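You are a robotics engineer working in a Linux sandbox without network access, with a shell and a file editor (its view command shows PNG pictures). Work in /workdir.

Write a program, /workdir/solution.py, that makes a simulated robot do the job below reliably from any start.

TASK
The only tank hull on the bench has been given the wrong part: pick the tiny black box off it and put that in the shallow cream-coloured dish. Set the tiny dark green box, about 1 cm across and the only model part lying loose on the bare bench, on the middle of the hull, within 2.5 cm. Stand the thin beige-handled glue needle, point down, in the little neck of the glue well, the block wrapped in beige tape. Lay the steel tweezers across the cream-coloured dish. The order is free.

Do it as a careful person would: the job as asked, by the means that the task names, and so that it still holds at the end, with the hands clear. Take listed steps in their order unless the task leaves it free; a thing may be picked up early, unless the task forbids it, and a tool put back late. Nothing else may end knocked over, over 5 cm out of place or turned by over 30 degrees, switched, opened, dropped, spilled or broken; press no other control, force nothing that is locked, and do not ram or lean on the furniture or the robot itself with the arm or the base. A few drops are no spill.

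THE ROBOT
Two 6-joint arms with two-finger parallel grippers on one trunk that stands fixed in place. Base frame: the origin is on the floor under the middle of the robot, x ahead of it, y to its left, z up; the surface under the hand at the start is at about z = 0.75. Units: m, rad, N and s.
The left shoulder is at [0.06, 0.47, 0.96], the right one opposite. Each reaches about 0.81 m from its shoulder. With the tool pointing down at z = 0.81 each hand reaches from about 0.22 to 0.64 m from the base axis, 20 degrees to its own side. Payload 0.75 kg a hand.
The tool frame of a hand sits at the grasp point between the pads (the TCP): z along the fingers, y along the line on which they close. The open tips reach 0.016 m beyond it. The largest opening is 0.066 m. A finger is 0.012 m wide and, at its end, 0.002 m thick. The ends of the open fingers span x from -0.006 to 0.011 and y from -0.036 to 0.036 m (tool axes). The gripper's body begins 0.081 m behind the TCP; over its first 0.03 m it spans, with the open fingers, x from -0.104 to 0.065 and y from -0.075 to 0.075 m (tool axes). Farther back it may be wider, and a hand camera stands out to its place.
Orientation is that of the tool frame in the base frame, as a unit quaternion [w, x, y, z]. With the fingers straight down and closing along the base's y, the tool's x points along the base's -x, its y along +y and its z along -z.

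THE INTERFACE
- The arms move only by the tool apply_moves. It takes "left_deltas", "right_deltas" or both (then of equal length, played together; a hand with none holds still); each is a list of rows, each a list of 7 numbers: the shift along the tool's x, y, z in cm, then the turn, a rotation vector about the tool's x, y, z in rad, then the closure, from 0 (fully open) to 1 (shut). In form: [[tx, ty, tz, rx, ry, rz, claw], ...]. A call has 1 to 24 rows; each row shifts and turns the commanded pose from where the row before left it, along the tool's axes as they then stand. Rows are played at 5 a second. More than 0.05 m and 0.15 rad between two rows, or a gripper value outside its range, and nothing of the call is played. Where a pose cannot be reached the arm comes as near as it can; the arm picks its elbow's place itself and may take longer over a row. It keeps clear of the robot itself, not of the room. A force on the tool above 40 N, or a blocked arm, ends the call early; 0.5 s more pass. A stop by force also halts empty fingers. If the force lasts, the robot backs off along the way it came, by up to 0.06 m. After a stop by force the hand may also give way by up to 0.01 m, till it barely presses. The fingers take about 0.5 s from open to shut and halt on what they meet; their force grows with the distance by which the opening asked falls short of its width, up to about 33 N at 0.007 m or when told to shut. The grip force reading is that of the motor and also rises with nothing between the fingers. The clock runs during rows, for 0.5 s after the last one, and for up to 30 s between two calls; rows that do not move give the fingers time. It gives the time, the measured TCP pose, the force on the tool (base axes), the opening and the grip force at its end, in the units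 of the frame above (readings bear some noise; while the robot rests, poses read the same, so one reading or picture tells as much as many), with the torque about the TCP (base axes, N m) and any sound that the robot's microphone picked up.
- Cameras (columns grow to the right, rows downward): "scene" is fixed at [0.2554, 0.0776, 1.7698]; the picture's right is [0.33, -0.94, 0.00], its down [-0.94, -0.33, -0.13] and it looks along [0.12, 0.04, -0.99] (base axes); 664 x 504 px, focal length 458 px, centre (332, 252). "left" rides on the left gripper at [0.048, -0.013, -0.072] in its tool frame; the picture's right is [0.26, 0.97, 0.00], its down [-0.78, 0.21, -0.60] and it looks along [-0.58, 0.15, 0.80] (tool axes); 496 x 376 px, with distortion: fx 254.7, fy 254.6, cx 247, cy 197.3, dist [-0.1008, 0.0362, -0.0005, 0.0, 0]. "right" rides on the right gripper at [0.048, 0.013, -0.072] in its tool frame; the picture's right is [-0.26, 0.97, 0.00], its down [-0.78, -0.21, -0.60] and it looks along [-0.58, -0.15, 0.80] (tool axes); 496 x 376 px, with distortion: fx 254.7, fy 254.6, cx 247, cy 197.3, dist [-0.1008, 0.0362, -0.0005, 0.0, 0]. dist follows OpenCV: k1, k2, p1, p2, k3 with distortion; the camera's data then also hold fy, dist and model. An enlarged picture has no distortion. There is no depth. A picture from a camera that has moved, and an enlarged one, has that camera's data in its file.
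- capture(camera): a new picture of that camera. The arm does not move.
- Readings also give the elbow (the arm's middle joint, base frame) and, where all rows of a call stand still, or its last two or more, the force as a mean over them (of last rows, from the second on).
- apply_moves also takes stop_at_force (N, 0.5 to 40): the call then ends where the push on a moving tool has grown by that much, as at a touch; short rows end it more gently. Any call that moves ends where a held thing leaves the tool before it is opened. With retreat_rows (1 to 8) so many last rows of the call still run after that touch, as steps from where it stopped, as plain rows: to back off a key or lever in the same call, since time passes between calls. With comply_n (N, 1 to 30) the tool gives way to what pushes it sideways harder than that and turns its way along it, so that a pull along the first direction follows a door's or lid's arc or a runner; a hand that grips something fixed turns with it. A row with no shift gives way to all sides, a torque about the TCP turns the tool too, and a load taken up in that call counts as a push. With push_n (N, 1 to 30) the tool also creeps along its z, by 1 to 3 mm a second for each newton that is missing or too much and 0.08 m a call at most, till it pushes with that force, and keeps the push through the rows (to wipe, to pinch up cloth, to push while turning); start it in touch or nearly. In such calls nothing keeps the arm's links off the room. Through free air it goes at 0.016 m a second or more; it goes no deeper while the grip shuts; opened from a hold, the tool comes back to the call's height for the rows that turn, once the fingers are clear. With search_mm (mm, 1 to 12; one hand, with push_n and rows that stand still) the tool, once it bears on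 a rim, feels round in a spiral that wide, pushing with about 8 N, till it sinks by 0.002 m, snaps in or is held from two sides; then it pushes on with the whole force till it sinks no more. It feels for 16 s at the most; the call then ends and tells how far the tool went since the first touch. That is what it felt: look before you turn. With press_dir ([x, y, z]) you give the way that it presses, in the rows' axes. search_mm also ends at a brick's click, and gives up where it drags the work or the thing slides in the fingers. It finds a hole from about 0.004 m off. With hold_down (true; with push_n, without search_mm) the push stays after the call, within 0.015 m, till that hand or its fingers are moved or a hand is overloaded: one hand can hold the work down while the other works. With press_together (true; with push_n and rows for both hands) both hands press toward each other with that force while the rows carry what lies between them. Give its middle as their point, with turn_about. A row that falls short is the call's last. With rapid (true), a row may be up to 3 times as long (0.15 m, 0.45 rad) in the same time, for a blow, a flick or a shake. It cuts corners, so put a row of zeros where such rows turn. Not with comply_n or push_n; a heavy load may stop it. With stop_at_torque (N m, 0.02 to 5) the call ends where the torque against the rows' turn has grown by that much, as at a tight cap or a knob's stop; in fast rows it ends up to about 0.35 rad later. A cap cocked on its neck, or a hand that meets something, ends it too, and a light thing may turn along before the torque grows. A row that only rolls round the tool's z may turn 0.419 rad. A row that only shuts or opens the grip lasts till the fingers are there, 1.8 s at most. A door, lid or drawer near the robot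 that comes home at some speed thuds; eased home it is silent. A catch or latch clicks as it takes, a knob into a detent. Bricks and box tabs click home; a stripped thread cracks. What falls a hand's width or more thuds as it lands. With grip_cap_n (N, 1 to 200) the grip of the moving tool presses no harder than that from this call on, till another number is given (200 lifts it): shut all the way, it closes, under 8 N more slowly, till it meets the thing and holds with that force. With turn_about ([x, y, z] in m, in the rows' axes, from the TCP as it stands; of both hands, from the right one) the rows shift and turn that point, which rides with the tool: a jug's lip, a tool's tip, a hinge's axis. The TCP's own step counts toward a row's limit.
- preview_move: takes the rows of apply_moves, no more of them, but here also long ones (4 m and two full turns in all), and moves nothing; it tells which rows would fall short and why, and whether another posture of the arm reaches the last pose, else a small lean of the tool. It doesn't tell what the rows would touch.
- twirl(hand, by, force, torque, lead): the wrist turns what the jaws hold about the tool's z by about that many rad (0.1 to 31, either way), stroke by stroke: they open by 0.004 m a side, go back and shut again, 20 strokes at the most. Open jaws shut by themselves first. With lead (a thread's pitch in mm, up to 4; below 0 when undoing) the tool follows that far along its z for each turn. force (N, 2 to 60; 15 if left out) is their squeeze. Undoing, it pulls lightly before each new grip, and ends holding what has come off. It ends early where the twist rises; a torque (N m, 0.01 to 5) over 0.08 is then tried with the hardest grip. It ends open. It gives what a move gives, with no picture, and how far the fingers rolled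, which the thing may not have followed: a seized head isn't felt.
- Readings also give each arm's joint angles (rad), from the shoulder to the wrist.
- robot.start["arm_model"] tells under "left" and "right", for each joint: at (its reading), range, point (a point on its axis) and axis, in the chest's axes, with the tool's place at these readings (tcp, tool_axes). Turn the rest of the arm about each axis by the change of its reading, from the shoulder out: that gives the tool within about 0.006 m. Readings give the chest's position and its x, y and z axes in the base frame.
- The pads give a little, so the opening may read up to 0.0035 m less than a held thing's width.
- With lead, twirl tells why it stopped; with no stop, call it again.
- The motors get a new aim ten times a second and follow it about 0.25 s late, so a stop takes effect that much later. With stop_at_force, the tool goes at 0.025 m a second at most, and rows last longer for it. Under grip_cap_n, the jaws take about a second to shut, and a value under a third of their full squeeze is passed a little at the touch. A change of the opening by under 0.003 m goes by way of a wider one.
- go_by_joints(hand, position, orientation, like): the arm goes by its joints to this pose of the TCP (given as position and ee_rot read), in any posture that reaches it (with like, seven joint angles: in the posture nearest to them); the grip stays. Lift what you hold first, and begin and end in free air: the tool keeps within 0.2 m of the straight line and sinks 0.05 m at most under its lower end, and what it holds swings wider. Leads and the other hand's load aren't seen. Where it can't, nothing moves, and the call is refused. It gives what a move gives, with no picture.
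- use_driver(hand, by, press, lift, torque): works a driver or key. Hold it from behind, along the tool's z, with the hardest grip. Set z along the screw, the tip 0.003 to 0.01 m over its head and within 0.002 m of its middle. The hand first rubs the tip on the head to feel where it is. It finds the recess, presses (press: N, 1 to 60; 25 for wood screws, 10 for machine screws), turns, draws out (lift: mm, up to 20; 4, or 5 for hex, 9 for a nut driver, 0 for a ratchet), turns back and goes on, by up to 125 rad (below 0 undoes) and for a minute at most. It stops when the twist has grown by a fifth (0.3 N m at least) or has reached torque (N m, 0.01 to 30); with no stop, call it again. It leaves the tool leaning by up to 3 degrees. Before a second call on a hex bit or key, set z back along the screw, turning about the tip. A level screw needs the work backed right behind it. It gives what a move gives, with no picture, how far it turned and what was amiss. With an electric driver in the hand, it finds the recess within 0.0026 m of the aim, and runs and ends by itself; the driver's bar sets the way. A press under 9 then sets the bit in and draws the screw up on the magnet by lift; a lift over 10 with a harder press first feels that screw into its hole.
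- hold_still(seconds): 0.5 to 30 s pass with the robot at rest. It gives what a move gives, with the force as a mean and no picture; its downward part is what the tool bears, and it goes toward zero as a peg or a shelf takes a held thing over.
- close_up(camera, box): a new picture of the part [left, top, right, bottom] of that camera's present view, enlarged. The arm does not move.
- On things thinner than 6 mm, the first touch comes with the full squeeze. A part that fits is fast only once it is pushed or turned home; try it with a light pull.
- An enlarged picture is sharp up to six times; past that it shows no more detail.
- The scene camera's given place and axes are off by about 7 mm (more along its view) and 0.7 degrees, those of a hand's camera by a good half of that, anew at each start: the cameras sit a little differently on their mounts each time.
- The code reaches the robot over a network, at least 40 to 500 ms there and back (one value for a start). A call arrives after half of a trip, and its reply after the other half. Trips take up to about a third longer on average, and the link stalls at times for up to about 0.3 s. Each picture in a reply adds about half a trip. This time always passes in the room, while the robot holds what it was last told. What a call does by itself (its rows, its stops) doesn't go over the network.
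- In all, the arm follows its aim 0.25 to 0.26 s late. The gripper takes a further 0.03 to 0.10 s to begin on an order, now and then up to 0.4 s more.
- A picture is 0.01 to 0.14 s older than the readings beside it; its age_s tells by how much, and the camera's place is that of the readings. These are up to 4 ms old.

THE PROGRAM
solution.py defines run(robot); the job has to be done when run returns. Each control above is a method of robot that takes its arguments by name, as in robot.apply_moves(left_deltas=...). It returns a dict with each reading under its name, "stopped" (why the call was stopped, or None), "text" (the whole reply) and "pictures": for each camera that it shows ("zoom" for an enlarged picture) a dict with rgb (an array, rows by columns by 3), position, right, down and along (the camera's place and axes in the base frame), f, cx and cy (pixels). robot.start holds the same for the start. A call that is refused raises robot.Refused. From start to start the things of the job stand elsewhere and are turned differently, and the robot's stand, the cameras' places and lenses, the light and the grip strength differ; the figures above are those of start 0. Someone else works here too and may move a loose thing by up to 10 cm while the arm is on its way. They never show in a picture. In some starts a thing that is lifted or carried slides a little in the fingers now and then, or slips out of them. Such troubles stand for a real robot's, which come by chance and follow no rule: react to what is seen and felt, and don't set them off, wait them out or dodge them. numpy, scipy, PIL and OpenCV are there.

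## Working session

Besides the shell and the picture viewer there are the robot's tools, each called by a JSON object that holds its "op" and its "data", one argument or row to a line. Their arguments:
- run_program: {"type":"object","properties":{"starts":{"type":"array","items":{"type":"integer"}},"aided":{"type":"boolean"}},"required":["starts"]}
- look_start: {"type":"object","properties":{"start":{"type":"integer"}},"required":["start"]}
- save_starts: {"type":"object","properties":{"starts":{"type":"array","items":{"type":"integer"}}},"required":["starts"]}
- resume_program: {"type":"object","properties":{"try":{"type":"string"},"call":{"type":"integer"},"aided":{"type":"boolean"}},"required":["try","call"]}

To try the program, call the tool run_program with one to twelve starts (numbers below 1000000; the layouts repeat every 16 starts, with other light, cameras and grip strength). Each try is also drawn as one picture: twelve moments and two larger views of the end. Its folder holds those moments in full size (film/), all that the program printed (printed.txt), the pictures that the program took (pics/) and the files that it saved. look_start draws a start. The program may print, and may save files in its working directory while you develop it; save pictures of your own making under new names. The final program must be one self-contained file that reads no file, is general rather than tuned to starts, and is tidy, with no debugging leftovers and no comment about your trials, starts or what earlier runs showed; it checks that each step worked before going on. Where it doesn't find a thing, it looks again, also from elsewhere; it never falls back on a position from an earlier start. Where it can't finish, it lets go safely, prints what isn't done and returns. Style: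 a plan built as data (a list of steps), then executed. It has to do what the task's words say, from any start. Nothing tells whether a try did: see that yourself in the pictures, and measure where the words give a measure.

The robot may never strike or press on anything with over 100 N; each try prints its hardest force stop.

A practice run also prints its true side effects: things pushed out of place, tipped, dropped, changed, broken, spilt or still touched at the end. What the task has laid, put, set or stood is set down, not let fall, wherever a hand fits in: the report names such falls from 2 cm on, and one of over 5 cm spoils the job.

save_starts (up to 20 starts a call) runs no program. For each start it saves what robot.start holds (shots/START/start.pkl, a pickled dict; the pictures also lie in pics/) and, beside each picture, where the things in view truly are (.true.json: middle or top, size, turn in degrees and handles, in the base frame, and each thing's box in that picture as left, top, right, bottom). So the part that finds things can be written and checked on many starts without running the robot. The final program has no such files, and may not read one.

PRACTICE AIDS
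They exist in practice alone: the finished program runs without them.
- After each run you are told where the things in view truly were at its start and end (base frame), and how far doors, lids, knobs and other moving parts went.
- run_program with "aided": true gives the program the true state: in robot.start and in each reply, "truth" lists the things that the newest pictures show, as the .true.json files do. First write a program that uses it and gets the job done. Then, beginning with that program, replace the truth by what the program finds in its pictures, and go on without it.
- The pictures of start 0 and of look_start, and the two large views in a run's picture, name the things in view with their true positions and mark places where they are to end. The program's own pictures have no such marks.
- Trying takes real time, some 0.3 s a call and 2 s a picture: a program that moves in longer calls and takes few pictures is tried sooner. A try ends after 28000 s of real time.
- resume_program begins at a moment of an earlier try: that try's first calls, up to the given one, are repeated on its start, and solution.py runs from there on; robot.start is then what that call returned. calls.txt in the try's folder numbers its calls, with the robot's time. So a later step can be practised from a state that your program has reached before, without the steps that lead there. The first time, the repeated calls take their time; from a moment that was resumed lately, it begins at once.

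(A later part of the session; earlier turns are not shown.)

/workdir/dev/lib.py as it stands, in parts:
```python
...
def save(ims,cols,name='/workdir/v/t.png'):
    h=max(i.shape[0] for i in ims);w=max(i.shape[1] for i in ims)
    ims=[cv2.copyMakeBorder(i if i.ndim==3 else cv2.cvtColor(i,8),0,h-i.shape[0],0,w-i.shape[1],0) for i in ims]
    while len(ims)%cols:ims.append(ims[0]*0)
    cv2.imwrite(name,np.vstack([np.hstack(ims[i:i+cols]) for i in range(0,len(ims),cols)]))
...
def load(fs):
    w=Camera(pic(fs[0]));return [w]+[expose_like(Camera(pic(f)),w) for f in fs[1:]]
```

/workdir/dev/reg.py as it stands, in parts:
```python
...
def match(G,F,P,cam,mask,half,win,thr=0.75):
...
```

```bash
cd /workdir; cat src/36_things.py src/35_find.py; cat dev/build.sh dev/dbg.py dev/res.sh dev/sum.sh dev/ed.py; ls runs | tail -30
```

```text
DECK, RIM, DISH_FLOOR, WELL_TOP, NECK_TOP, LID_TOP = (BENCH + h for h in (0.013, 0.013, 0.0015, 0.026, 0.039, 0.131))
DISH_RADIUS, BOX_HEIGHT, TWEEZERS_HALF = 0.0475, 0.003, 0.07
HANDLE_HALF, HANDLE_RADIUS, WIRE = 0.012, 0.002, 0.044


def greenness(sheet, length):
    return sheet.smooth(sheet.yellow - 2 * sheet.red, length)


def find_hull(pictures, around=None, radius=None):
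    """A dull green deck between two dark tracks."""
    sheet = sheet_of(pictures, DECK, 0.001, around, radius)
    dark = ramp(sheet.light, -0.45, -0.75)
    deck = dark * ramp(greenness(sheet, 0.0012), 0.09, 0.19)
    along = np.linspace(-40, 40, 9)

    def score(probe):
        body = np.minimum(share(probe(deck, patch(along, [-12, -6, 6, 12]))),
                          share(probe(dark - deck, patch(along, [-18, -16.5, 16.5, 18]))) + 0.2)
        ends = share(np.c_[probe(dark, patch([-48, -45, 45, 48], [-16, 0, 16])),
                           probe(1 - dark, patch([-58, -53, 53, 58], [-16, 0, 16]))], 0.5)
        return body * ends * (0.5 + 0.5 * share(probe(1 - dark, patch(along, [-32, 32])), 0.5))

    return best(search(sheet, score, sheet.smooth(deck, 0.005) > 0.5, 0.004, 18, least=0.45))


def find_dish(pictures, around=None, radius=None):
    """A cream disc with nothing of that colour just outside it."""
    sheet = sheet_of(pictures, RIM, 0.001, around, radius)
    cream = ramp(sheet.smooth(sheet.yellow, 0.0007), 0.12, 0.27)
    inside, outside = (np.concatenate([ring(r, 32) for r in radii]) for radii in ((38, 43, 46), (49, 52, 57)))

    def score(probe):
        return share(probe(cream, inside), 0.45) * share(probe(1 - cream, outside), 0.45)

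    return best(search(sheet, score, sheet.smooth(cream, 0.03) > 0.25, 0.005, least=0.68))


def find_boxes(pictures, colour, level, around=None, radius=None):
    """Tiny boxes of this colour lying at that level, those on the barest ground first."""
    sheet = sheet_of(pictures, level + 0.7 * BOX_HEIGHT, 0.0005 if radius is None else max(0.0002, radius / 300), around, radius)
    light, green = sheet.smooth(sheet.light, 0.0003), greenness(sheet, 0.0004)
    if colour == "green" and level == DECK:
        likeness = 6 * sheet.smooth(sheet.yellow, 0.0004)
    else:
        likeness = -np.maximum(light, -1.7) + (2 if colour == "green" else -2) * green
    raised = cv2.morphologyEx((likeness * sheet.seen).astype(np.float32), cv2.MORPH_TOPHAT, square(sheet.px(0.011)))
    peak = cv2.dilate(sheet.smooth(raised, 0.001), square(sheet.px(0.008)))
    blobs = grow(shrink(raised > np.maximum(0.58 * peak, 0.25), sheet.px(0.0007)), sheet.px(0.0007))
    bare = ((light > -0.6) & (abs(sheet.yellow) < 0.12)).astype(np.float32)
    boxes = []
    for outline in cv2.findContours(blobs.astype(np.uint8), cv2.RETR_LIST, cv2.CHAIN_APPROX_NONE)[0]:
        corners = sheet.grid.world(cv2.boxPoints(cv2.minAreaRect(outline)), level)
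        short, long = sorted(np.diff(corners[:3], axis=0), key=np.linalg.norm)
        width, length = (np.linalg.norm(side) + sheet.grid.step for side in (short, long))
        filled = cv2.contourArea(outline) * sheet.grid.step ** 2 / (np.linalg.norm(np.cross(short, long)) + 1e-12)
        if not (0.0062 < length < 0.0115 and 0.0025 < width < min(0.008, length / 1.1) and filled > 0.7):
            continue
        at = corners.mean(0)
        shade, tint = (np.median(sheet.sample(image, at[:2] + ring(1)[None])) for image in (light, green))
        whole = np.isfinite(sheet.sample(light, at[:2] + ring(5.5)[None])).all()
        DEBUG > 2 and print(at.round(3), round(shade, 2), round(tint, 2), round(length, 4), round(width, 4))
        if whole and ((tint > 0.31 and shade < -0.85) if colour == "green" else (tint < 0.14 and shade < -1.2)):
            ground = share(sheet.sample(bare, at[:2] + np.r_[ring(9), ring(14), ring(20), ring(28)][None]), 0.6)[0]
            boxes.append(Thing(at=at, angle=bearing(long), width=width, length=length, score=ground))
    return sorted(boxes, key=lambda box: -box.score)


def on_deck(box, hull, within=0.04):
    offset = turn(-hull.angle * UP) @ (box.at - hull.at)
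    return abs(offset[0]) < within and abs(offset[1]) < 0.0125


def find_tweezers(pictures, around, radius, level, least, within=9.0):
    """A narrow V, darker than the bench and greyer than the dish; its angle points from the hinge to the tips."""
    sheet = sheet_of(pictures, level + 0.003, 0.001, around, radius)
    ground = np.minimum(cv2.morphologyEx(sheet.yellow, cv2.MORPH_CLOSE, square(sheet.px(0.012))), 0.36)
    thin = np.where(ground > 0.25, ramp(ground - sheet.yellow, 0.05, 0.15),
                    ramp(sheet.darker(0.016), 0.05, 0.22) * (abs(sheet.smooth(sheet.red, 0.001)) < 0.1)).astype(np.float32)
    plain = 1 - np.maximum(thin, ramp(sheet.light, -0.7, -1.0) * (ground < 0.25))
    along = np.linspace(-66, 66, 20)
    spread = np.interp(along, [-70, -45, 0, 70], [0, 0.8, 3.3, 6.8])

    def blades(extra):
        return np.stack([np.r_[along, along], np.r_[spread + extra, -spread - extra]], -1) / 1000

    near = np.maximum(thin, 0.8 * cv2.dilate(thin, disc(2)))

    def score(probe):
        ends = share(np.c_[probe(near, patch(-68, 0)), probe(near, patch(67, [-6.5, 6.5])),
                           probe(1 - thin, patch([-74, -80], 0)), probe(1 - thin, patch([74, 80], [-7, 7]))], 0.6)
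        return share(probe(near, blades(0))) * share(probe(plain, np.r_[blades(8), blades(12)])) * (0.7 + 0.3 * ends)

    where = (near > 0.5) & (sheet.smooth(plain, 0.015) > 0.45) & (sheet.smooth(thin, 0.003) > 0.2)
    if around is not None:
        where &= sheet.near(around, within)
    return best(search(sheet, score, where, 0.003, 90, 2 * np.pi, least=least))


def find_needle(pictures, around=None, radius=None, level=BENCH):
    """A beige handle with a fine wire; it is placed by its handle, and its angle points to the tip."""
    sheet = sheet_of(pictures, level + HANDLE_RADIUS, 0.0005, around, radius)
    beige = ramp(sheet.smooth(sheet.yellow, 0.0005), 0.3, 0.48) * ramp(sheet.smooth(sheet.red, 0.0005), -0.02, 0.04)
    handle = beige * ramp(sheet.darker(0.009), 0.08, 0.22)
    wire = ramp(sheet.darker(0.003), 0.04, 0.14)
    near = np.maximum(wire, 0.8 * cv2.dilate(wire, disc(3)))
    clear = 1 - np.maximum(wire, handle)
    along = np.linspace(15, 52, 12)

    def score(probe):
        grip = share(probe(handle, patch(np.linspace(-11, 11, 9), [-1, 0, 1])))
        ends = share(probe(1 - handle, patch([-15, -13, 13, 15], [-1.3, 1.3])))
        sides = share(probe(clear, np.r_[patch(along, [-3.5, 3.5]), patch([-9, -3, 3, 9], [-5, 5])]))
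        return grip * share(probe(near, patch(along, 0)), 0.5) * sides * (0.6 + 0.4 * ends)

    return best(search(sheet, score, sheet.smooth(handle, 0.0015) > 0.5, 0.0015, 120, 2 * np.pi, least=0.8 if around is None else 0.65))


def find_upright_needle(pictures, around, radius, wire):
    """A needle hanging point down with this much wire in sight; the rays to its handle's lower end and along the wire."""
    eye = pictures[0].p
    toward = unit(at_height(eye - around, 0.0))
    axes = np.array([UP, np.cross(toward, UP), toward])
    middle = axes @ around
    sheet = Sheet(Grid.around(middle, radius + 0.05, 0.0004, axes), middle[2], pictures)
    handle = ramp(sheet.smooth(sheet.yellow, 0.0004), 0.4, 0.6) * ramp(sheet.light, -0.35, -0.55)
    light = sheet.smooth(sheet.light, 0.0002)
    left, right = light - np.roll(light, 3, axis=1), light - np.roll(light, -3, axis=1)
    ridge = ramp(np.minimum(abs(left), abs(right)) * (left * right > 0), 0.03, 0.2)
    near = np.maximum(ridge, 0.8 * cv2.dilate(ridge, disc(2)))
    along = np.linspace(2, 1000 * wire, 24)

    def score(probe):
        grip = share(probe(handle, np.r_[patch([-1, -2, -3, -4], [-1, 0, 1]), patch([-8, -12, -16], 0)]))
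        end = share(probe(1 - handle, np.r_[patch([1, 2, 3], [-1.2, 1.2]), patch([-1.5, -3], [-3.2, 3.2])]))
        return grip * end * (0.2 + 0.8 * share(probe(near, patch(along, 0))))

    where = (sheet.smooth(handle, 0.0008) > 0.4) & sheet.near(middle, radius)
    found = [n for n in search(sheet, score, where, 0.0012, 180, 2 * np.pi, least=0.35, most=3) if np.cos(n.angle) < -0.5]
    if not found:
        return None
    return Thing(eye=eye, score=found[0].score,
                 rays=[unit((found[0].at + length * heading(found[0].angle)) @ axes - eye) for length in (0.0, wire)])


def find_neck(pictures, around=None, radius=None):
    """A pale ring round a darker hole, with beige tape all about it."""
    sheet = sheet_of(pictures, NECK_TOP, 0.0006 if radius is None else max(0.0002, radius / 300), around, radius)
    light, yellow = sheet.smooth(sheet.light, 0.0002), sheet.smooth(sheet.yellow, 0.0005)
    grey, beige = ramp(yellow, 0.3, 0.15), ramp(yellow, 0.2, 0.35)

    def score(probe):
        rim = probe(light, ring(5.8))
        step = share(ramp(rim - probe(light, ring(4.4)), 0.0, 0.3) + ramp(rim - probe(light, ring(3.0)), 0.0, 0.3)) / 2
        return step * share(probe(grey, ring(5.8))) * share(probe(beige, np.r_[ring(15), ring(19)]), 0.5)

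    where = (sheet.smooth(grey, 0.002) > 0.5) & (sheet.smooth(beige, 0.012) > 0.45)
    return best(search(sheet, score, where, 0.0012, least=0.45))


def well_direction(pictures, neck):
    """Which way the well's long side runs; its tape is a little greener than that on the bench."""
    sheet = sheet_of(pictures, WELL_TOP, 0.001, neck.at, 0.07)
    yellow = sheet.smooth(sheet.yellow, 0.001)
    hue, beige = sheet.smooth(sheet.red, 0.001) / np.maximum(yellow, 0.2), yellow > 0.3
    alike = beige * ramp(hue - np.median(hue[beige & sheet.near(neck.at, 0.02)]), 0.045, 0.015)
    ends = patch(np.r_[-52:-26:2, 28:54:2], np.arange(-18, 19, 2))
    angles = np.radians(np.arange(0, 180, 5))
    return angles[np.argmax(share(sheet.sample(alike, np.array([neck.at[:2] + ends @ turn(-a * UP)[:2, :2] for a in angles]))))]


def find_lids(pictures):
    """The plain pale tops of the bottles, which are what stands tallest here."""
    sheet = sheet_of(pictures, LID_TOP, 0.001)
    pale = ramp(sheet.light, -0.1, 0.02) * ramp(sheet.smooth(sheet.yellow + sheet.red, 0.001), 0.02, 0.06) * (sheet.red < 0.1)

    def score(probe):
        step = probe(sheet.light, ring(11.5)) - probe(sheet.light, ring(16.5))
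        return share(probe(pale, np.r_[ring(5), ring(12)])) * share(ramp(step, 0.0, 0.08))

    return search(sheet, score, sheet.smooth(pale, 0.005) > 0.6, 0.003, least=0.8, most=4)


# ---------------------------------------------------------------- finding things

def ramp(values, none, full):
    return np.clip((values - none) / (full - none), 0.0, 1.0)


def share(samples, allowed=0.3):
    """The mean of each row of samples; unseen ones beyond the allowed part count as zero."""
    seen = np.isfinite(samples).sum(1)
    return np.nansum(samples, 1) / np.maximum(seen, (1 - allowed) * samples.shape[1])


def patch(us, vs):
    """Pattern points in millimetres: u along a thing, v across it."""
    return np.array(list(itertools.product(np.atleast_1d(us), np.atleast_1d(vs)))) / 1000


def ring(radius, count=24):
    angles = np.arange(count) * 2 * np.pi / count
    return np.stack([np.cos(angles), np.sin(angles)], -1) * radius / 1000


def search(sheet, score, where, spacing, turns=1, period=np.pi, least=0.5, most=1):
    """Places and turns at which a pattern scores best. `score` is given a way to sample images under it."""
    def rate(poses):
        def probe(image, pattern):
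            cos, sin = np.cos(poses[:, 2:]), np.sin(poses[:, 2:])
            u, v = pattern.T
            return sheet.sample(image, np.stack([poses[:, :1] + u * cos - v * sin, poses[:, 1:2] + u * sin + v * cos], -1))

        return np.nan_to_num(score(probe))

    stride = max(1, int(round(sheet.px(spacing))))
    spots = sheet.grid.world(np.argwhere((where & sheet.seen)[::stride, ::stride])[:, ::-1] * stride)[:, :2]
    if not len(spots):
        return []
    poses = np.array([(*spot, angle) for spot in spots for angle in np.arange(turns) * period / turns])
    scores = np.concatenate([rate(poses[k:k + 30000]) for k in range(0, len(poses), 30000)])
    nudges = np.array(list(itertools.product(range(-2, 3), range(-2, 3), range(-2, 3) if turns > 1 else [0])))
    found = []
    for _ in range(most + 3):
        pose = poses[np.argmax(scores)]
        if scores.max() < 0.4 * least:
            break
        turned = np.cos((poses[:, 2] - pose[2]) * 2 * np.pi / period) < 0
        scores[(np.linalg.norm(poses[:, :2] - pose[:2], axis=1) < 4 * spacing) & ~turned] = 0
        for scale in (0.5, 0.5, 0.25, 0.12):
            trials = pose + nudges * scale * np.array([spacing, spacing, period / turns])
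            rated = rate(trials)
            pose = trials[rated > rated.max() - 0.004].mean(0)
        found.append(Thing(at=at_height(pose, sheet.z), angle=pose[2], score=float(rated.max())))
    kept = []
    for thing in sorted(found, key=lambda t: -t.score):
        if thing.score >= least and all(apart(thing.at, other.at) > 4 * spacing for other in kept):
            kept.append(thing)
    return kept[:most]


def best(things):
    return things[0] if things else None


def sheet_of(pictures, z, step, around=None, radius=None):
    return Sheet(Grid(WORK_LOW, WORK_HIGH, step) if around is None else Grid.around(around, radius, step), z, pictures)


#!/bin/bash
cd /workdir; cat src/[0-9]*.py "$@" > solution.py; python3 -m py_compile solution.py
DEBUG = 1
STATE = None
_run = run
def run(robot):
    import builtins, sys, time, traceback, pickle, base64
    out = open('full.txt', 'w'); real = builtins.print; t0 = time.time()
    def pr(*a, **k):
        real(*a, file=out, flush=True)
        if str(a[0]).startswith(('Trouble', 'Not done')): real(*a)
    globals()['print'] = pr
    class Proxy:
        n = 0; wall = collections.Counter()
        def __getattr__(self, k):
            f = getattr(robot, k)
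            if k in ('start', 'Refused'): return f
            def call(**kw):
                t = time.time(); Proxy.n += 1
                try: return f(**kw)
                finally: Proxy.wall[k] += round(time.time() - t, 1)
            return call
    proxy = Proxy(); survey = Job.survey
    def saving(job):
        arms = [{k: (v if k != 'reply' else {'t': 0}) for k, v in a.__dict__.items() if k not in ('robot', 'chain')} for a in (job.arm, job.helper)]
        rest = {k: v for k, v in job.__dict__.items() if k not in ('robot', 'arm', 'helper', 'map', 'first_sheet')}
        pickle.dump((arms, rest), open(f'state_{Proxy.n}.pkl', 'wb')); pr('-- call', Proxy.n)
        survey(job)
    Job.survey = saving
    try:
        if STATE:
            arms, rest = pickle.loads(base64.b64decode(STATE))
            job = Job.__new__(Job); job.__dict__.update(rest); job.robot = proxy; job.map = []; job.first_sheet = None
            job.arm, job.helper = Arm.__new__(Arm), Arm.__new__(Arm)
            for a, d in zip((job.arm, job.helper), arms):
                a.__dict__.update(d); a.robot = proxy; a.chain = Chain(robot.start, a.side)
            work(job); attempt(job, job.step_aside); pr('Trouble? no; placed', [job.placed(s.thing) for s in PLAN])
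        else: _run(proxy)
    except Exception: pr('Trouble CRASH', traceback.format_exc()[-700:])
    pr('real s', round(time.time() - t0), 'cpu', round(time.process_time()), {k: round(v) for k, v in Proxy.wall.items()}, Proxy.n)
#!/bin/bash
# dev/res.sh RUN CALL : build a solution that goes on from a saved state
cd /workdir; echo "STATE = '$(base64 -w0 runs/$1/state_$2.pkl)'" > /tmp/state.py; dev/build.sh dev/dbg.py /tmp/state.py
#!/bin/bash
# grasp and touch lines of a run, one line a step
for f in /workdir/runs/$1*/full.txt; do echo "## $f"; grep -h "axes\|touch\|gap.*\[\|==\|Trou\|  needle\|  tip\|no neck" $f | awk '/axes/{a=$0;next} /==/{printf "\n%s", $0;next} {if(a!=""){printf " |%s",a;a=""}; printf " |%s", $0}' | sed 's/  */ /g; s/, /,/g' | cut -c1-${2:-420}; echo; done
def sub(f,a,b):
    f='/workdir/src/'+f;s=open(f).read(); assert s.count(a)==1,(f,a,s.count(a)); open(f,'w').write(s.replace(a,b))
def cut(f,a,b,new):
    f='/workdir/src/'+f;s=open(f).read();i=s.index(a);j=s.index(b,i) if b else len(s);open(f,'w').write(s[:i]+new+s[j:])
012_start2
012_start8
013_start13
014_start0
015_start0
016_start0
017_start0
018_start0
018_start10
018_start13
018_start5
019_start10
020_start10
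021_start17
021_start19
021_start20
021_start22
021_start23
021_start25
021_start27
021_start28
022_start29
022_start30
022_start31
022_start33
022_start35
022_start36
022_start41
022_start42
023_start42
```

```bash
cd /workdir; cp solution.py /tmp/probe023.py; tail -30 /tmp/probe023.py | cut -c1-200; echo ----; sed -n '/== needle 1/,$p' runs/022_start42/full.txt | head -40 | cut -c1-220; echo; sed -n 176,196p runs/022_start42/calls.txt | cut -c1-260; echo; cat runs/023_start42/full.txt | cut -c1-200
```

```text
def run(robot):
    def g(mm,cap=None,n=3):
        r=robot.apply_moves(left_deltas=[[0]*6+[1-mm/66]]*n,**({'grip_cap_n':cap} if cap else {}))
        return f"{mm}:{r['left_finger_gap']*1e3:.1f}/{r['left_grasp_force']:.0f}"
    print('nocap',g(12,200),g(8),g(4.5),g(1.4),g(1.4),g(8),g(2.5),g(8),g(2),g(8),g(1.4),g(8),g(1),g(8),g(0.6),g(8))
    print('cap',g(8,12),g(2.5),g(8),g(2),g(8),g(1.4),g(8),g(0.8),g(8),g(0.8),g(8),g(0.8),g(8))
    robot.apply_moves(left_deltas=[[0,0,-1,0,0,0,1-8/66]]*3)
    print('empty cap',g(2.5),g(8),g(2),g(8),g(1.4),g(8),g(0.8),g(8),g(0),g(8))
    print('empty nocap',g(2.5,200),g(8),g(2),g(8),g(1.4),g(8),g(0.8),g(8),g(0.4),g(8),g(0),g(8))
----
== needle 1 307.9
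  axes [270. -22.   0.] 0.06
  see needle ([0.3223, 0.1163, 0.752], 90, 0.99, False)
  axes [270. -22.   0.] 0.06
  touch [1.2, 1.1, 1.0] 1.0 [ 0.5 -1. ] [-0.9, -0.9, 9.3]
  gap 0.0089 4.0 [-1.9, -1.9, 12.3] [-1.1  0.3 -0.1]
  gap 0.0 21.6 [-3.3, 4.0, 8.1] [-0.1  0.1  0. ]
Trouble: the needle is not in the fingers
-- call 194
  see hull ([0.434, 0.1705, 0.763], 2, 0.97, '')
  see dish ([0.4456, 0.3325, 0.763], 0, 0.94, '')
  see well ([0.3283, 0.0069, 0.789], 95, 0.89, '')
  see black box None
  see green box ([0.4335, 0.1714, 0.763], -94, 0.1, True)
  see tweezers ([0.4486, 0.3321, 0.766], 165, 0.76, np.True_)
  see needle None
== needle 2 358.7
  see needle None
  see needle None
  see needle None
  see needle ([0.3768, 0.1658, 0.752], 75, 0.77, False)
Trouble: there is no room for the hand at [0.377 0.168 0.75 ]
-- call 218
  see hull ([0.434, 0.1705, 0.763], 2, 0.97, '')
  see dish ([0.4456, 0.3325, 0.763], 0, 0.94, '')
  see well ([0.3283, 0.007, 0.789], 95, 0.89, '')
  see black box None
  see green box ([0.4334, 0.1714, 0.763], -94, 0.1, True)
  see tweezers ([0.4478, 0.3323, 0.766], 165, 0.76, np.True_)
  see needle None
== needle 3 390.4
  see needle ([0.3773, 0.1658, 0.752], 75, 0.78, False)
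Trouble: there is no room for the hand at [0.378 0.168 0.75 ]
-- call 233
  see hull ([0.434, 0.1705, 0.763], 2, 0.97, '')
  see dish ([0.4456, 0.3325, 0.763], 0, 0.94, '')
  see well ([0.3283, 0.0069, 0.789], 95, 0.9, '')
  see black box None
  see green box ([0.4336, 0.1713, 0.763], -90, 0.1, True)
  see tweezers ([0.4478, 0.3324, 0.766], 165, 0.76, np.True_)

176 309.2 s close_up
177 321.1 s apply_moves
178 326.6 s apply_moves
179 328.3 s apply_moves
180 328.4 s capture
181 328.6 s close_up
182 333.5 s apply_moves
183 334.7 s apply_moves
184 336.4 s apply_moves
185 337.8 s apply_moves
186 339.4 s apply_moves
187 340.4 s apply_moves
188 341.5 s apply_moves
189 342.5 s apply_moves
190 344.6 s apply_moves
191 346.6 s apply_moves
192 347.9 s apply_moves
193 349.9 s apply_moves
194 351.1 s apply_moves
195 356.7 s apply_moves
196 358.7 s apply_moves
cat: runs/023_start42/full.txt: No such file or directory
```

```bash
cd /workdir; cat > solution.py <<'E'
def run(robot):
    r=robot.capture(camera='left')
    robot.close_up(camera='left',box=[170,190,330,310])
    r=robot.apply_moves(left_deltas=[[0]*6+[1-8/66]]*3,grip_cap_n=12)
    print(r['text'])
    robot.close_up(camera='left',box=[170,190,330,310])
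    r=robot.capture(camera='left')
E
```

```text
(no output)
```

{"op": "resume_program", "data": {
  "try": "022_start42",
  "call": 189
}}

```text
start 42: the program ran to its end; ended at 345 s after 5 calls; force stops 0; side effects: none; picture: runs/024_start42/film.png
truly, at the start (base frame, m): glue needle middle [0.32, 0.136, 0.752], turned 0.0 degrees; taped glue well middle [0.327, 0.0, 0.769], turned -90.0 degrees; dish flaps top [0.443, 0.328, 0.751], turned -104.0 degrees; stowage box middle [0.296, 0.323, 0.751], turned 108.0 degrees; glue-stained reject hull middle [0.43, 0.17, 0.759], turned 0.0 degrees; steel tweezers middle [0.646, 0.214, 0.754], turned -144.0 degrees; taped flap dish middle [0.443, 0.328, 0.756], turned -104.0 degrees; lid middle [0.474, -0.002, 0.868], turned 70.0 degrees; lid middle [0.5, 0.05, 0.878], turned -134.0 degrees; black dipping cap middle [0.274, 0.023, 0.754], turned -90.0 degrees; hook dish middle [0.261, -0.063, 0.757], turned -90.0 degrees; glue bottle middle [0.474, -0.002, 0.811], turned 70.0 degrees; glue remover bottle middle [0.5, 0.05, 0.816], turned -134.0 degrees; wheel dish middle [0.407, -0.079, 0.757], turned -90.0 degrees; spare wheel middle [0.423, -0.055, 0.753], turned -90.0 degrees; plate dish middle [0.33, -0.134, 0.757], turned -90.0 degrees
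truly, at the end (base frame, m): glue needle middle [0.381, 0.184, 0.752], turned -15.0 degrees; taped glue well middle [0.327, 0.0, 0.769], turned -90.0 degrees; dish flaps top [0.444, 0.33, 0.751], turned -104.0 degrees; glue-stained reject hull middle [0.433, 0.169, 0.759], turned 0.0 degrees; steel tweezers middle [0.448, 0.333, 0.766], turned 164.0 degrees; taped flap dish middle [0.444, 0.33, 0.756], turned -104.0 degrees; hook dish middle [0.261, -0.063, 0.757], turned -90.0 degrees; glue bottle middle [0.474, -0.002, 0.811], turned 70.0 degrees; glue remover bottle middle [0.5, 0.05, 0.816], turned -134.0 degrees; wheel dish middle [0.407, -0.079, 0.757], turned -90.0 degrees; lid middle [0.474, -0.002, 0.868], turned 70.0 degrees; lid middle [0.5, 0.05, 0.878], turned -134.0 degrees; rolled tape stub middle [0.435, -0.095, 0.754], turned -87.0 degrees; plate dish middle [0.33, -0.134, 0.757], turned -90.0 degrees; mud flap middle [0.454, 0.318, 0.752], turned 88.0 degrees; tweezer arm middle [0.445, 0.326, 0.766], turned to -0.0 degrees (shut 0.0, open 6.0)
truly, parts that move: dial turns from 0 (shut) to 355 (open) degrees: 0 at the start, 0 to 0 on the way, 0 at the end; tweezer arm turns from 0 (shut) to 6 (open) degrees: -0 at the start, -0 to 6.1 on the way, -0 at the end
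t: 344.3
left_position: [0.3179, 0.1078, 0.7657]
left_ee_rot: [-0.146, 0.729, 0.659, 0.114]
left_force: [-1.2, -0.2, 9.5]
left_mean force: [-2.76, 2.02, 8.54]
left_wrist_torque: [-0.1, 0.09, 0.03]
left_finger_gap: 0.0102
left_grasp_force: 2.6
left_joint angles: [1.026, 0.822, 0.0, 1.346, -0.173, 1.312, -0.572]
left_elbow: [0.1962, 0.249, 1.1197]
right_position: [0.2882, -0.5058, 1.0173]
right_ee_rot: [-0.016, -0.01, 1.0, -0.004]
right_force: [-0.5, -0.2, -0.2]
right_mean force: [0.08, -0.14, 0.0]
right_wrist_torque: [-0.01, 0.01, 0.0]
right_finger_gap: 0.0661
right_grasp_force: 0.1
right_joint angles: [-0.143, -0.393, 0.0, 2.108, -0.014, 1.457, -0.161]
right_elbow: [0.0018, -0.459, 1.2607]
left joints allow a turn about the tool's z of: [2.443, -3.491]
chest position: [-0.0002, -0.0001, 0.96]
chest axes: [[1.0, 0.0, 0.0001], [0.0, 1.0, 0.0], [-0.0001, 0.0, 1.0]]
```

```bash
cd /workdir; ls runs/024_start42/pics runs/024_start42; cat dev/mont.py; python3 -c "
from PIL import Image; import glob
fs=sorted(glob.glob('runs/024_start42/pics/*.png'))[-4:]; print(fs)
ims=[Image.open(f).resize((496,376)) for f in fs]
m=Image.new('RGB',(992,752))
for i,im in enumerate(ims): m.paste(im,((i%2)*496,(i//2)*376))
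m.save('v/t.png')"
```

```text
runs/024_start42:
calls.txt
film
film.png
pics
printed.txt
solution.py

runs/024_start42/pics:
221_left.json
221_left.png
222_zoom.json
222_zoom.png
224_zoom.json
224_zoom.png
225_left.json
225_left.png
import sys,cv2,numpy as np
out=sys.argv[1];cols=int(sys.argv[2]);W=int(sys.argv[3]);fs=sys.argv[4:]
ims=[]
for f in fs:
    i=cv2.imread(f);H=int(W*0.76);s=min(W/i.shape[1],H/i.shape[0])
    i=cv2.resize(i,None,fx=s,fy=s,interpolation=cv2.INTER_AREA if s<1 else cv2.INTER_CUBIC)
    c=np.zeros((H,W,3),np.uint8);c[:i.shape[0],:i.shape[1]]=i[:H,:W]
    t=f.split('/');t=(t[1]+' ' if len(t)>2 else '')+t[-1]
    cv2.putText(c,t,(3,12),0,0.4,(0,0,0),3);cv2.putText(c,t,(3,12),0,0.4,(0,255,255),1);ims.append(c)
while len(ims)%cols:ims.append(ims[0]*0)
cv2.imwrite(out,np.vstack([np.hstack(ims[i:i+cols]) for i in range(0,len(ims),cols)]))
['runs/024_start42/pics/221_left.png', 'runs/024_start42/pics/222_zoom.png', 'runs/024_start42/pics/224_zoom.png', 'runs/024_start42/pics/225_left.png']
```

View /workdir/v/t.png

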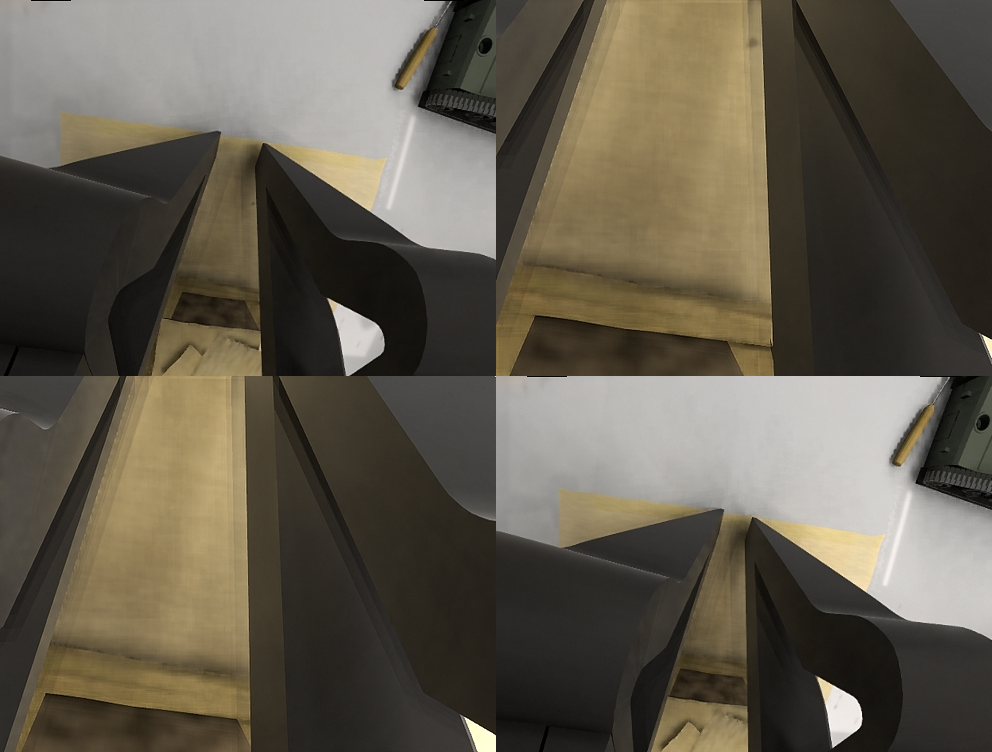

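```bash
cd /workdir; cat > solution.py <<'E'
def run(robot):
    r=robot.capture(camera='left')
    print(robot.start['left_position'], robot.start['left_finger_gap'])
E
```

```text
(no output)
```

{"op": "resume_program", "data": {
  "try": "022_start42",
  "call": 184
}}

```text
start 42: the program ran to its end; ended at 337 s after 1 calls; force stops 0; side effects: none; picture: runs/025_start42/film.png
truly, at the start (base frame, m): glue needle middle [0.32, 0.136, 0.752], turned 0.0 degrees; taped glue well middle [0.327, 0.0, 0.769], turned -90.0 degrees; dish flaps top [0.443, 0.328, 0.751], turned -104.0 degrees; stowage box middle [0.296, 0.323, 0.751], turned 108.0 degrees; glue-stained reject hull middle [0.43, 0.17, 0.759], turned 0.0 degrees; steel tweezers middle [0.646, 0.214, 0.754], turned -144.0 degrees; taped flap dish middle [0.443, 0.328, 0.756], turned -104.0 degrees; lid middle [0.474, -0.002, 0.868], turned 70.0 degrees; lid middle [0.5, 0.05, 0.878], turned -134.0 degrees; black dipping cap middle [0.274, 0.023, 0.754], turned -90.0 degrees; hook dish middle [0.261, -0.063, 0.757], turned -90.0 degrees; glue bottle middle [0.474, -0.002, 0.811], turned 70.0 degrees; glue remover bottle middle [0.5, 0.05, 0.816], turned -134.0 degrees; wheel dish middle [0.407, -0.079, 0.757], turned -90.0 degrees; spare wheel middle [0.423, -0.055, 0.753], turned -90.0 degrees; plate dish middle [0.33, -0.134, 0.757], turned -90.0 degrees
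truly, at the end (base frame, m): glue needle middle [0.381, 0.184, 0.752], turned -15.0 degrees; taped glue well middle [0.327, 0.0, 0.769], turned -90.0 degrees; dish flaps top [0.444, 0.33, 0.751], turned -104.0 degrees; glue-stained reject hull middle [0.433, 0.169, 0.759], turned 0.0 degrees; steel tweezers middle [0.448, 0.333, 0.766], turned 164.0 degrees; taped flap dish middle [0.444, 0.33, 0.756], turned -104.0 degrees; hook dish middle [0.261, -0.063, 0.757], turned -90.0 degrees; glue bottle middle [0.474, -0.002, 0.811], turned 70.0 degrees; glue remover bottle middle [0.5, 0.05, 0.816], turned -134.0 degrees; wheel dish middle [0.407, -0.079, 0.757], turned -90.0 degrees; lid middle [0.474, -0.002, 0.868], turned 70.0 degrees; lid middle [0.5, 0.05, 0.878], turned -134.0 degrees; rolled tape stub middle [0.435, -0.095, 0.754], turned -87.0 degrees; plate dish middle [0.33, -0.134, 0.757], turned -90.0 degrees; mud flap middle [0.454, 0.318, 0.752], turned 88.0 degrees; tweezer arm middle [0.445, 0.326, 0.766], turned to -0.0 degrees (shut 0.0, open 6.0)
truly, parts that move: dial turns from 0 (shut) to 355 (open) degrees: 0 at the start, 0 to 0 on the way, 0 at the end; tweezer arm turns from 0 (shut) to 6 (open) degrees: -0 at the start, -0 to 6.1 on the way, -0 at the end
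[0.317, 0.1071, 0.7707] 0.0151
```

{"op": "resume_program", "data": {
  "try": "022_start42",
  "call": 182
}}

```text
start 42: the program ran to its end; ended at 334 s after 1 calls; force stops 0; side effects: none; picture: runs/026_start42/film.png
truly, at the start (base frame, m): glue needle middle [0.32, 0.136, 0.752], turned 0.0 degrees; taped glue well middle [0.327, 0.0, 0.769], turned -90.0 degrees; dish flaps top [0.443, 0.328, 0.751], turned -104.0 degrees; stowage box middle [0.296, 0.323, 0.751], turned 108.0 degrees; glue-stained reject hull middle [0.43, 0.17, 0.759], turned 0.0 degrees; steel tweezers middle [0.646, 0.214, 0.754], turned -144.0 degrees; taped flap dish middle [0.443, 0.328, 0.756], turned -104.0 degrees; lid middle [0.474, -0.002, 0.868], turned 70.0 degrees; lid middle [0.5, 0.05, 0.878], turned -134.0 degrees; black dipping cap middle [0.274, 0.023, 0.754], turned -90.0 degrees; hook dish middle [0.261, -0.063, 0.757], turned -90.0 degrees; glue bottle middle [0.474, -0.002, 0.811], turned 70.0 degrees; glue remover bottle middle [0.5, 0.05, 0.816], turned -134.0 degrees; wheel dish middle [0.407, -0.079, 0.757], turned -90.0 degrees; spare wheel middle [0.423, -0.055, 0.753], turned -90.0 degrees; plate dish middle [0.33, -0.134, 0.757], turned -90.0 degrees
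truly, at the end (base frame, m): glue needle middle [0.32, 0.136, 0.752], turned 0.0 degrees; taped glue well middle [0.327, 0.0, 0.769], turned -90.0 degrees; dish flaps top [0.444, 0.33, 0.751], turned -104.0 degrees; stowage box middle [0.431, 0.169, 0.765], turned -91.0 degrees; glue-stained reject hull middle [0.433, 0.169, 0.759], turned 0.0 degrees; steel tweezers middle [0.448, 0.333, 0.766], turned 164.0 degrees; taped flap dish middle [0.444, 0.33, 0.756], turned -104.0 degrees; glue bottle middle [0.474, -0.002, 0.811], turned 70.0 degrees; glue remover bottle middle [0.5, 0.05, 0.816], turned -134.0 degrees; hook dish middle [0.261, -0.063, 0.757], turned -90.0 degrees; lid middle [0.474, -0.002, 0.868], turned 70.0 degrees; hatch cover middle [0.383, -0.066, 0.752], turned -90.0 degrees; lid middle [0.5, 0.05, 0.878], turned -134.0 degrees; spare wheel middle [0.387, -0.081, 0.753], turned -90.0 degrees; wheel dish middle [0.407, -0.079, 0.757], turned -90.0 degrees; rolled tape stub middle [0.435, -0.095, 0.754], turned -87.0 degrees
truly, parts that move: dial turns from 0 (shut) to 355 (open) degrees: 0 at the start, 0 to 0 on the way, 0 at the end; tweezer arm turns from 0 (shut) to 6 (open) degrees: -0 at the start, -0 to 6.1 on the way, -0 at the end
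[0.3213, 0.1051, 0.8219] 0.0151
```

```bash
cd /workdir; python3 - <<'E'
import re,glob,numpy as np
for f in sorted(glob.glob('runs/01[89]*/full.txt')+glob.glob('runs/02[012]*/full.txt')):
    last={};step='';out=[];tr=[]
    for l in open(f):
        if l.startswith('=='): step=l[3:].rsplit(' ',1)[0]
        if l.startswith('Trouble'): tr.append(step+':'+l[9:45].strip())
        m=re.match(r'  see (.*?) \(\[([-\d.]+), ([-\d.]+), ([-\d.]+)\].*?, ([\w.\']*)\)',l)
        if m:
            n=m[1];p=np.array([float(m[2]),float(m[3])])
            if n in last and np.linalg.norm(p-last[n])>0.012 and 'True' not in m[5]: out.append(f"{n} {np.linalg.norm(p-last[n])*1e3:.0f}mm in {step}")
            last[n]=p
    print(f.split('/')[1],out,tr[:3])
E
```

```text
018_start0 [] []
018_start10 [] ['tweezers 1:the tweezers is not in the fingers', 'tweezers 2:the tweezers is not in the fingers', 'tweezers 3:the tweezers is not in the fingers']
018_start13 [] []
018_start5 [] ['needle 1:the needle is not in the fingers']
019_start10 [] [':[0.37, 1.04, 0.74, 0.09, 1.09, 0.89', ':', ':']
020_start10 [] ['needle 1:no; placed [True, True, np.True_, np']
021_start17 ['needle 32mm in needle 1'] ['needle 1:the needle is not in the fingers']
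021_start19 [] ['needle 1:the needle is not in the fingers']
021_start20 [] []
021_start22 ['black box 348mm in black box 1', 'black box 349mm in tweezers 1', 'black box 26mm in black box 4', 'black box 355mm in black box 5'] ['black box 2:the black box is not where it was', 'black box 4:the black box is not where it was', 'black box 6:the black box is not where it was']
021_start23 ['tweezers 17mm in tweezers 1'] []
021_start25 ['tweezers 81mm in tweezers 1'] ['tweezers 1:the left arm was stopped: stopped in']
021_start27 [] []
021_start28 [] []
022_start29 ['tweezers 83mm in tweezers 1'] ['tweezers 1:the left arm was stopped: stopped in']
022_start30 [] []
022_start31 ['needle 72mm in needle 1'] ['needle 1:the needle is not where it was']
022_start33 [] []
022_start35 [] ['green box 1:the green box is not seen on the hul']
022_start36 [] []
022_start41 ['green box 196mm in black box 1'] []
022_start42 ['needle 74mm in needle 2'] ['needle 1:the needle is not in the fingers', 'needle 2:there is no room for the hand at [0.', 'needle 3:there is no room for the hand at [0.']
```

```bash
cd /workdir; for f in runs/02[12]*/full.txt; do echo -n "$(echo $f | cut -d/ -f2): "; awk '/^==/{s=$2} /^  gap/ && !/\[/ {printf "%s %.1f/%s  ", substr(s,1,2), $2*1000, $3}' $f; echo; done; sed -n '/== green box 1/,/== green box 2/p' runs/022_start35/full.txt | grep -v " see " | cut -c1-150; grep -n "green box" runs/022_start41/full.txt | head -5
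```

```text
021_start17: bl 4.4/12.6  bl 4.4/  gr 4.6/13.0  gr 4.6/  tw 3.6/12.7  tw 3.6/  ne 3.3/13.4  
021_start19: bl 4.2/13.7  bl 4.2/  gr 4.3/11.6  gr 4.3/  tw 3.1/14.2  tw 3.1/  ne 3.4/10.0  
021_start20: bl 4.2/13.1  bl 4.2/  gr 4.3/13.5  gr 4.3/  tw 3.4/13.1  tw 3.4/  ne 3.2/14.1  
021_start22: bl 4.6/14.4  bl 4.6/  gr 4.6/14.7  gr 4.6/  tw 3.3/14.0  tw 3.3/  ne 3.2/13.2  
021_start23: bl 4.5/11.7  bl 4.5/  gr 4.4/12.1  gr 4.4/  tw 2.9/12.5  tw 2.9/  ne 3.0/11.6  
021_start25: bl 4.4/9.7  bl 4.4/  gr 4.7/10.3  gr 4.7/  tw 3.5/11.7  tw 8.5/12.7  tw 8.6/  ne 3.2/11.8  
021_start27: bl 4.5/14.6  bl 4.5/  gr 4.4/14.6  gr 4.4/  tw 3.4/13.6  tw 3.4/  ne 2.8/14.2  
021_start28: bl 4.2/12.9  bl 4.2/  gr 4.6/11.3  gr 4.6/  tw 3.7/13.9  tw 3.7/  ne 3.0/13.7  
022_start29: bl 4.3/13.2  bl 4.2/  gr 4.5/12.9  gr 4.5/  tw 3.2/13.6  tw 3.3/14.1  tw 3.2/  ne 3.3/12.3  
022_start30: bl 4.3/10.1  bl 4.3/  gr 4.6/9.5  gr 4.6/  tw 3.6/13.3  tw 3.6/  ne 2.9/11.4  
022_start31: bl 4.6/10.5  bl 4.6/  gr 4.4/10.9  gr 4.4/  tw 3.5/11.7  tw 3.5/  ne 3.0/12.0  
022_start33: bl 4.2/14.5  bl 4.2/  gr 4.4/10.2  gr 4.3/  tw 3.3/13.8  tw 3.3/  ne 3.2/14.2  
022_start35: bl 4.5/13.4  bl 4.5/  gr 2.9/0.0  gr 2.9/  gr 4.2/13.4  gr 4.2/  tw 3.1/13.1  tw 3.1/  ne 2.9/13.3  
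022_start36: bl 4.4/14.0  bl 4.4/  gr 4.4/14.3  gr 4.4/  tw 3.3/13.7  tw 3.4/  ne 3.1/14.5  
022_start41: bl 4.4/11.7  bl 4.4/  gr 4.5/10.9  gr 4.6/  tw 3.3/11.3  tw 3.3/  ne 3.1/11.3  
022_start42: bl 4.5/14.0  bl 4.5/  gr 4.7/9.9  gr 4.6/  tw 3.5/13.5  tw 3.5/  
== green box 1 162.9
  axes [22.  0.  0.] 0.06
  axes [21.  0.  0.] 0.06
  touch [0.5, -0.1, -0.1] -0.1 [-0.6  1.6] [0.9, 2.5, 17.8]
  gap 0.0147 11.0 [-2.8, 2.9, 20.5] [-0.3  1.  -0.1]
  gap 0.0135 11.4 [-2.7, 3.5, 20.9] [-0.3  0.5 -0.2]
  gap 0.0029 0.0
  axes [-90.   0.   0.] 0.04
  axes [-90.   0.   0.] 0.04
  touch [1.6, 0.1, 0.0] 0.0 [0.5 0.4] [6.4, -5.6, 9.8]
  gap 0.0029
Trouble: the green box is not seen on the hull
-- call 132
== green box 2 246.5
8:  see green box ([0.4239, 0.1773, 0.763], -90, 0.22, True)
31:  see green box ([0.2545, 0.2756, 0.75], -9, 0.99, False)
34:== green box 1 181.6
36:  see green box ([0.2535, 0.2752, 0.75], -7, 0.99, False)
47:  see green box ([0.4314, 0.1655, 0.763], -90, 0.09, True)
```

```bash
cd /workdir; python3 - <<'E'
import json,glob
f=sorted(glob.glob('shots/0/**/*scene*.true.json',recursive=True))[0]
d=json.load(open(f))
d=d if isinstance(d,list) else d.get('things',d)
for t in d:
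    print({k:v for k,v in t.items() if k not in('box','handles')})
E
cat dev/lib.py | head -40; cat dev/plan.py | head -30
```

```text
{'name': 'glue needle', 'centre': [0.32, 0.136, 0.752], 'size': [0.004, 0.004, 0.068], 'yaw': 0.0, 'tilt': 90, 'foot_top_z': [0.75, 0.754]}
{'name': 'taped glue well', 'centre': [0.327, 0.0, 0.769], 'size': [0.111, 0.058, 0.039], 'yaw': -90.0, 'tilt': 0, 'foot_top_z': [0.75, 0.789]}
{'name': 'stowage box', 'centre': [0.43, 0.17, 0.765], 'size': [0.008, 0.005, 0.003], 'yaw': -90.0, 'tilt': 0, 'foot_top_z': [0.763, 0.766]}
{'name': 'dish flaps', 'top': [0.495, 0.288, 0.751], 'size': [0.064, 0.064], 'yaw': 132.0}
{'name': 'stowage box', 'centre': [0.388, 0.277, 0.751], 'size': [0.008, 0.005, 0.003], 'yaw': -45.0, 'tilt': 0, 'foot_top_z': [0.75, 0.753]}
{'name': 'glue-stained reject hull', 'centre': [0.43, 0.17, 0.759], 'size': [0.1, 0.041, 0.018], 'yaw': 0.0, 'tilt': 0, 'foot_top_z': [0.75, 0.768]}
{'name': 'steel tweezers', 'centre': [0.668, 0.197, 0.754], 'size': [0.14, 0.008, 0.009], 'yaw': 152.0, 'tilt': 0, 'foot_top_z': [0.75, 0.759]}
{'name': 'taped flap dish', 'centre': [0.495, 0.288, 0.756], 'size': [0.095, 0.094, 0.013], 'yaw': 132.0, 'tilt': 0, 'foot_top_z': [0.75, 0.763]}
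{'name': 'lid', 'centre': [0.474, -0.002, 0.868], 'size': [0.028, 0.028, 0.016], 'yaw': 70.0, 'tilt': 0, 'foot_top_z': [0.86, 0.876]}
{'name': 'lid', 'centre': [0.5, 0.05, 0.878], 'size': [0.028, 0.028, 0.016], 'yaw': -134.0, 'tilt': 0, 'foot_top_z': [0.87, 0.886]}
{'name': 'glue bottle', 'centre': [0.474, -0.002, 0.811], 'size': [0.055, 0.055, 0.123], 'yaw': 70.0, 'tilt': 0, 'foot_top_z': [0.75, 0.873]}
{'name': 'glue remover bottle', 'centre': [0.5, 0.05, 0.816], 'size': [0.047, 0.047, 0.133], 'yaw': -134.0, 'tilt': 0, 'foot_top_z': [0.75, 0.883]}
{'name': 'hatch cover', 'centre': [0.383, -0.066, 0.752], 'size': [0.007, 0.007, 0.002], 'yaw': -90.0, 'tilt': 0, 'foot_top_z': [0.751, 0.753]}
{'name': 'hatch cover', 'centre': [0.395, -0.06, 0.752], 'size': [0.007, 0.007, 0.002], 'yaw': -50.0, 'tilt': 0, 'foot_top_z': [0.751, 0.753]}
{'name': 'black dipping cap', 'centre': [0.274, 0.023, 0.754], 'size': [0.045, 0.045, 0.008], 'yaw': -90.0, 'tilt': 0, 'foot_top_z': [0.75, 0.758]}
{'name': 'hatch cover', 'centre': [0.404, -0.069, 0.755], 'size': [0.007, 0.007, 0.002], 'yaw': -20.0, 'tilt': 0, 'foot_top_z': [0.754, 0.756]}
import pickle,sys,numpy as np,time,os,glob,cv2
sys.path.insert(0,'/workdir')
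from solution import *
np.set_printoptions(linewidth=200,suppress=True,precision=2)
def cam(d):
    c=Camera.__new__(Camera);c.__dict__=dict(d)
    if c.rgb.dtype==np.float16:c.rgb=c.rgb.astype(np.float32)
    return c
def remask(arm,camera,gap=0.066):
    p,R=arm.true_pose(camera.q);hidden=np.zeros(camera.rgb.shape[:2],np.uint8)
    for finger in finger_corners(gap,spare=0.001):
        outline=camera.project(p+between(finger[:-4])@R.T)
        cv2.fillConvexPoly(hidden,cv2.convexHull(np.clip(outline,-3000,3000).astype(np.int32)),1)
    camera.usable=~grow(hidden,2);return camera
def data(s):
    f=sorted(glob.glob(f'/workdir/runs/00[789]_start{s}/log.pkl'))[-1]
    st,LOG=pickle.load(open(f,'rb'));L=Arm(Thing(start=st),'left');L.errors=LOG['errors']
    T={}
    for t in LOG['truth']+[x for n in LOG['near'] for x in n[3]]:
        if 'centre' in t:T.setdefault(t['name'] if t['name']!='stowage box' else 'green' if t['centre'][2]<.758 else 'black',t)
    return Thing(st=st,L=L,T=T,LOG=LOG,whole=cam(LOG['whole']).shifted(LOG['scene']),tiles=[cam(d).shifted(LOG['scene']) for d in [LOG['whole']]+LOG['tiles']],
       views=[remask(L,L.true_camera(cam(d))) for d in LOG['views']],near={k:[remask(L,cam(c)),expose_like(remask(L,cam(z)),cam(c))] for k,c,z,t in LOG['near']})
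def paint(sheet,gain=190):
    l,y,r=sheet.light,sheet.yellow,sheet.red
    im=np.clip(np.exp(np.dstack([l-2*y/3,l+y/3-r/2,l+y/3+r/2]))*gain,0,255).astype(np.uint8);im[~sheet.seen]=(90,40,40);return im
def save(ims,cols,name='/workdir/v/t.png'):
    h=max(i.shape[0] for i in ims);w=max(i.shape[1] for i in ims)
    ims=[cv2.copyMakeBorder(i if i.ndim==3 else cv2.cvtColor(i,8),0,h-i.shape[0],0,w-i.shape[1],0) for i in ims]
    while len(ims)%cols:ims.append(ims[0]*0)
    cv2.imwrite(name,np.vstack([np.hstack(ims[i:i+cols]) for i in range(0,len(ims),cols)]))
import json
def pic(f):
    d=json.load(open(f[:-4]+'.json'));d=d.get('camera',d) if isinstance(d.get('camera'),dict) else d
    d['rgb']=cv2.imread(f)[...,::-1].copy();return d
def handpic(L,f):
    c=Camera(pic(f));R=c.R@L.mount[1].T;p=c.p-R@L.mount[0]
    e=L.errors;L.errors=np.zeros(12);c.q=L.posture(p+R@TIP,R,-1);L.errors=e
    return c
def groups(run):
    out=[]
from lib import *
import solution as S
S.DEBUG=0
def test(s):
    D=data(s);job=Job(Thing(start=D.st,Refused=KeyError));job.arm.errors=D.L.errors;out=[]
    f=f'/tmp/seen{s}.pkl'
    job.map=D.tiles
    if os.path.exists(f):job.lids,job.seen=pickle.load(open(f,'rb'))
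    else:
        job.lids=find_lids(D.tiles)
        for n in FINDERS:job.update(n,D.tiles)
        pickle.dump((job.lids,job.seen),open(f,'wb'))
    def follow(self,path,**o):
        q0=self.q;self.q=np.array(path[-1]);self.top=max(getattr(self,'top',0),max(self.true_pose(q)[0][2] for q in path));return q0,self.q,np.zeros(6)
    def grip(self,gap,**o):self.gap=gap;self.opening=max(gap,.004)
    Arm.follow=follow;Arm.grip=grip;Arm.examine=lambda *a:None
    old=S.choose_axes
    def ca(*a,**k):
        r=old(*a,**k);ca.last=r;return r
    S.choose_axes=ca
    def upd(n,P,around=None,radius=None):
        if n not in job.seen:job.seen[n]=Thing(at=around,placed=True)
        return job.seen[n]
    job.update=upd
    def sn(job,sh,wire):
        for f in SIDE_VIEWS:
            R=tool_axes(f,np.radians(32));p=viewpoint(job.helper,job.seen['well'].at+.025*UP,R,.25,.3)
            if job.helper.posture(p,R) is None:out.append('NOSIDE%d'%np.degrees(f))
        if not job.held:return sh,-UP
        return sh,job.arm.true_pose()[1]@unit(job.held.points[-1]-job.held.points[0])
```

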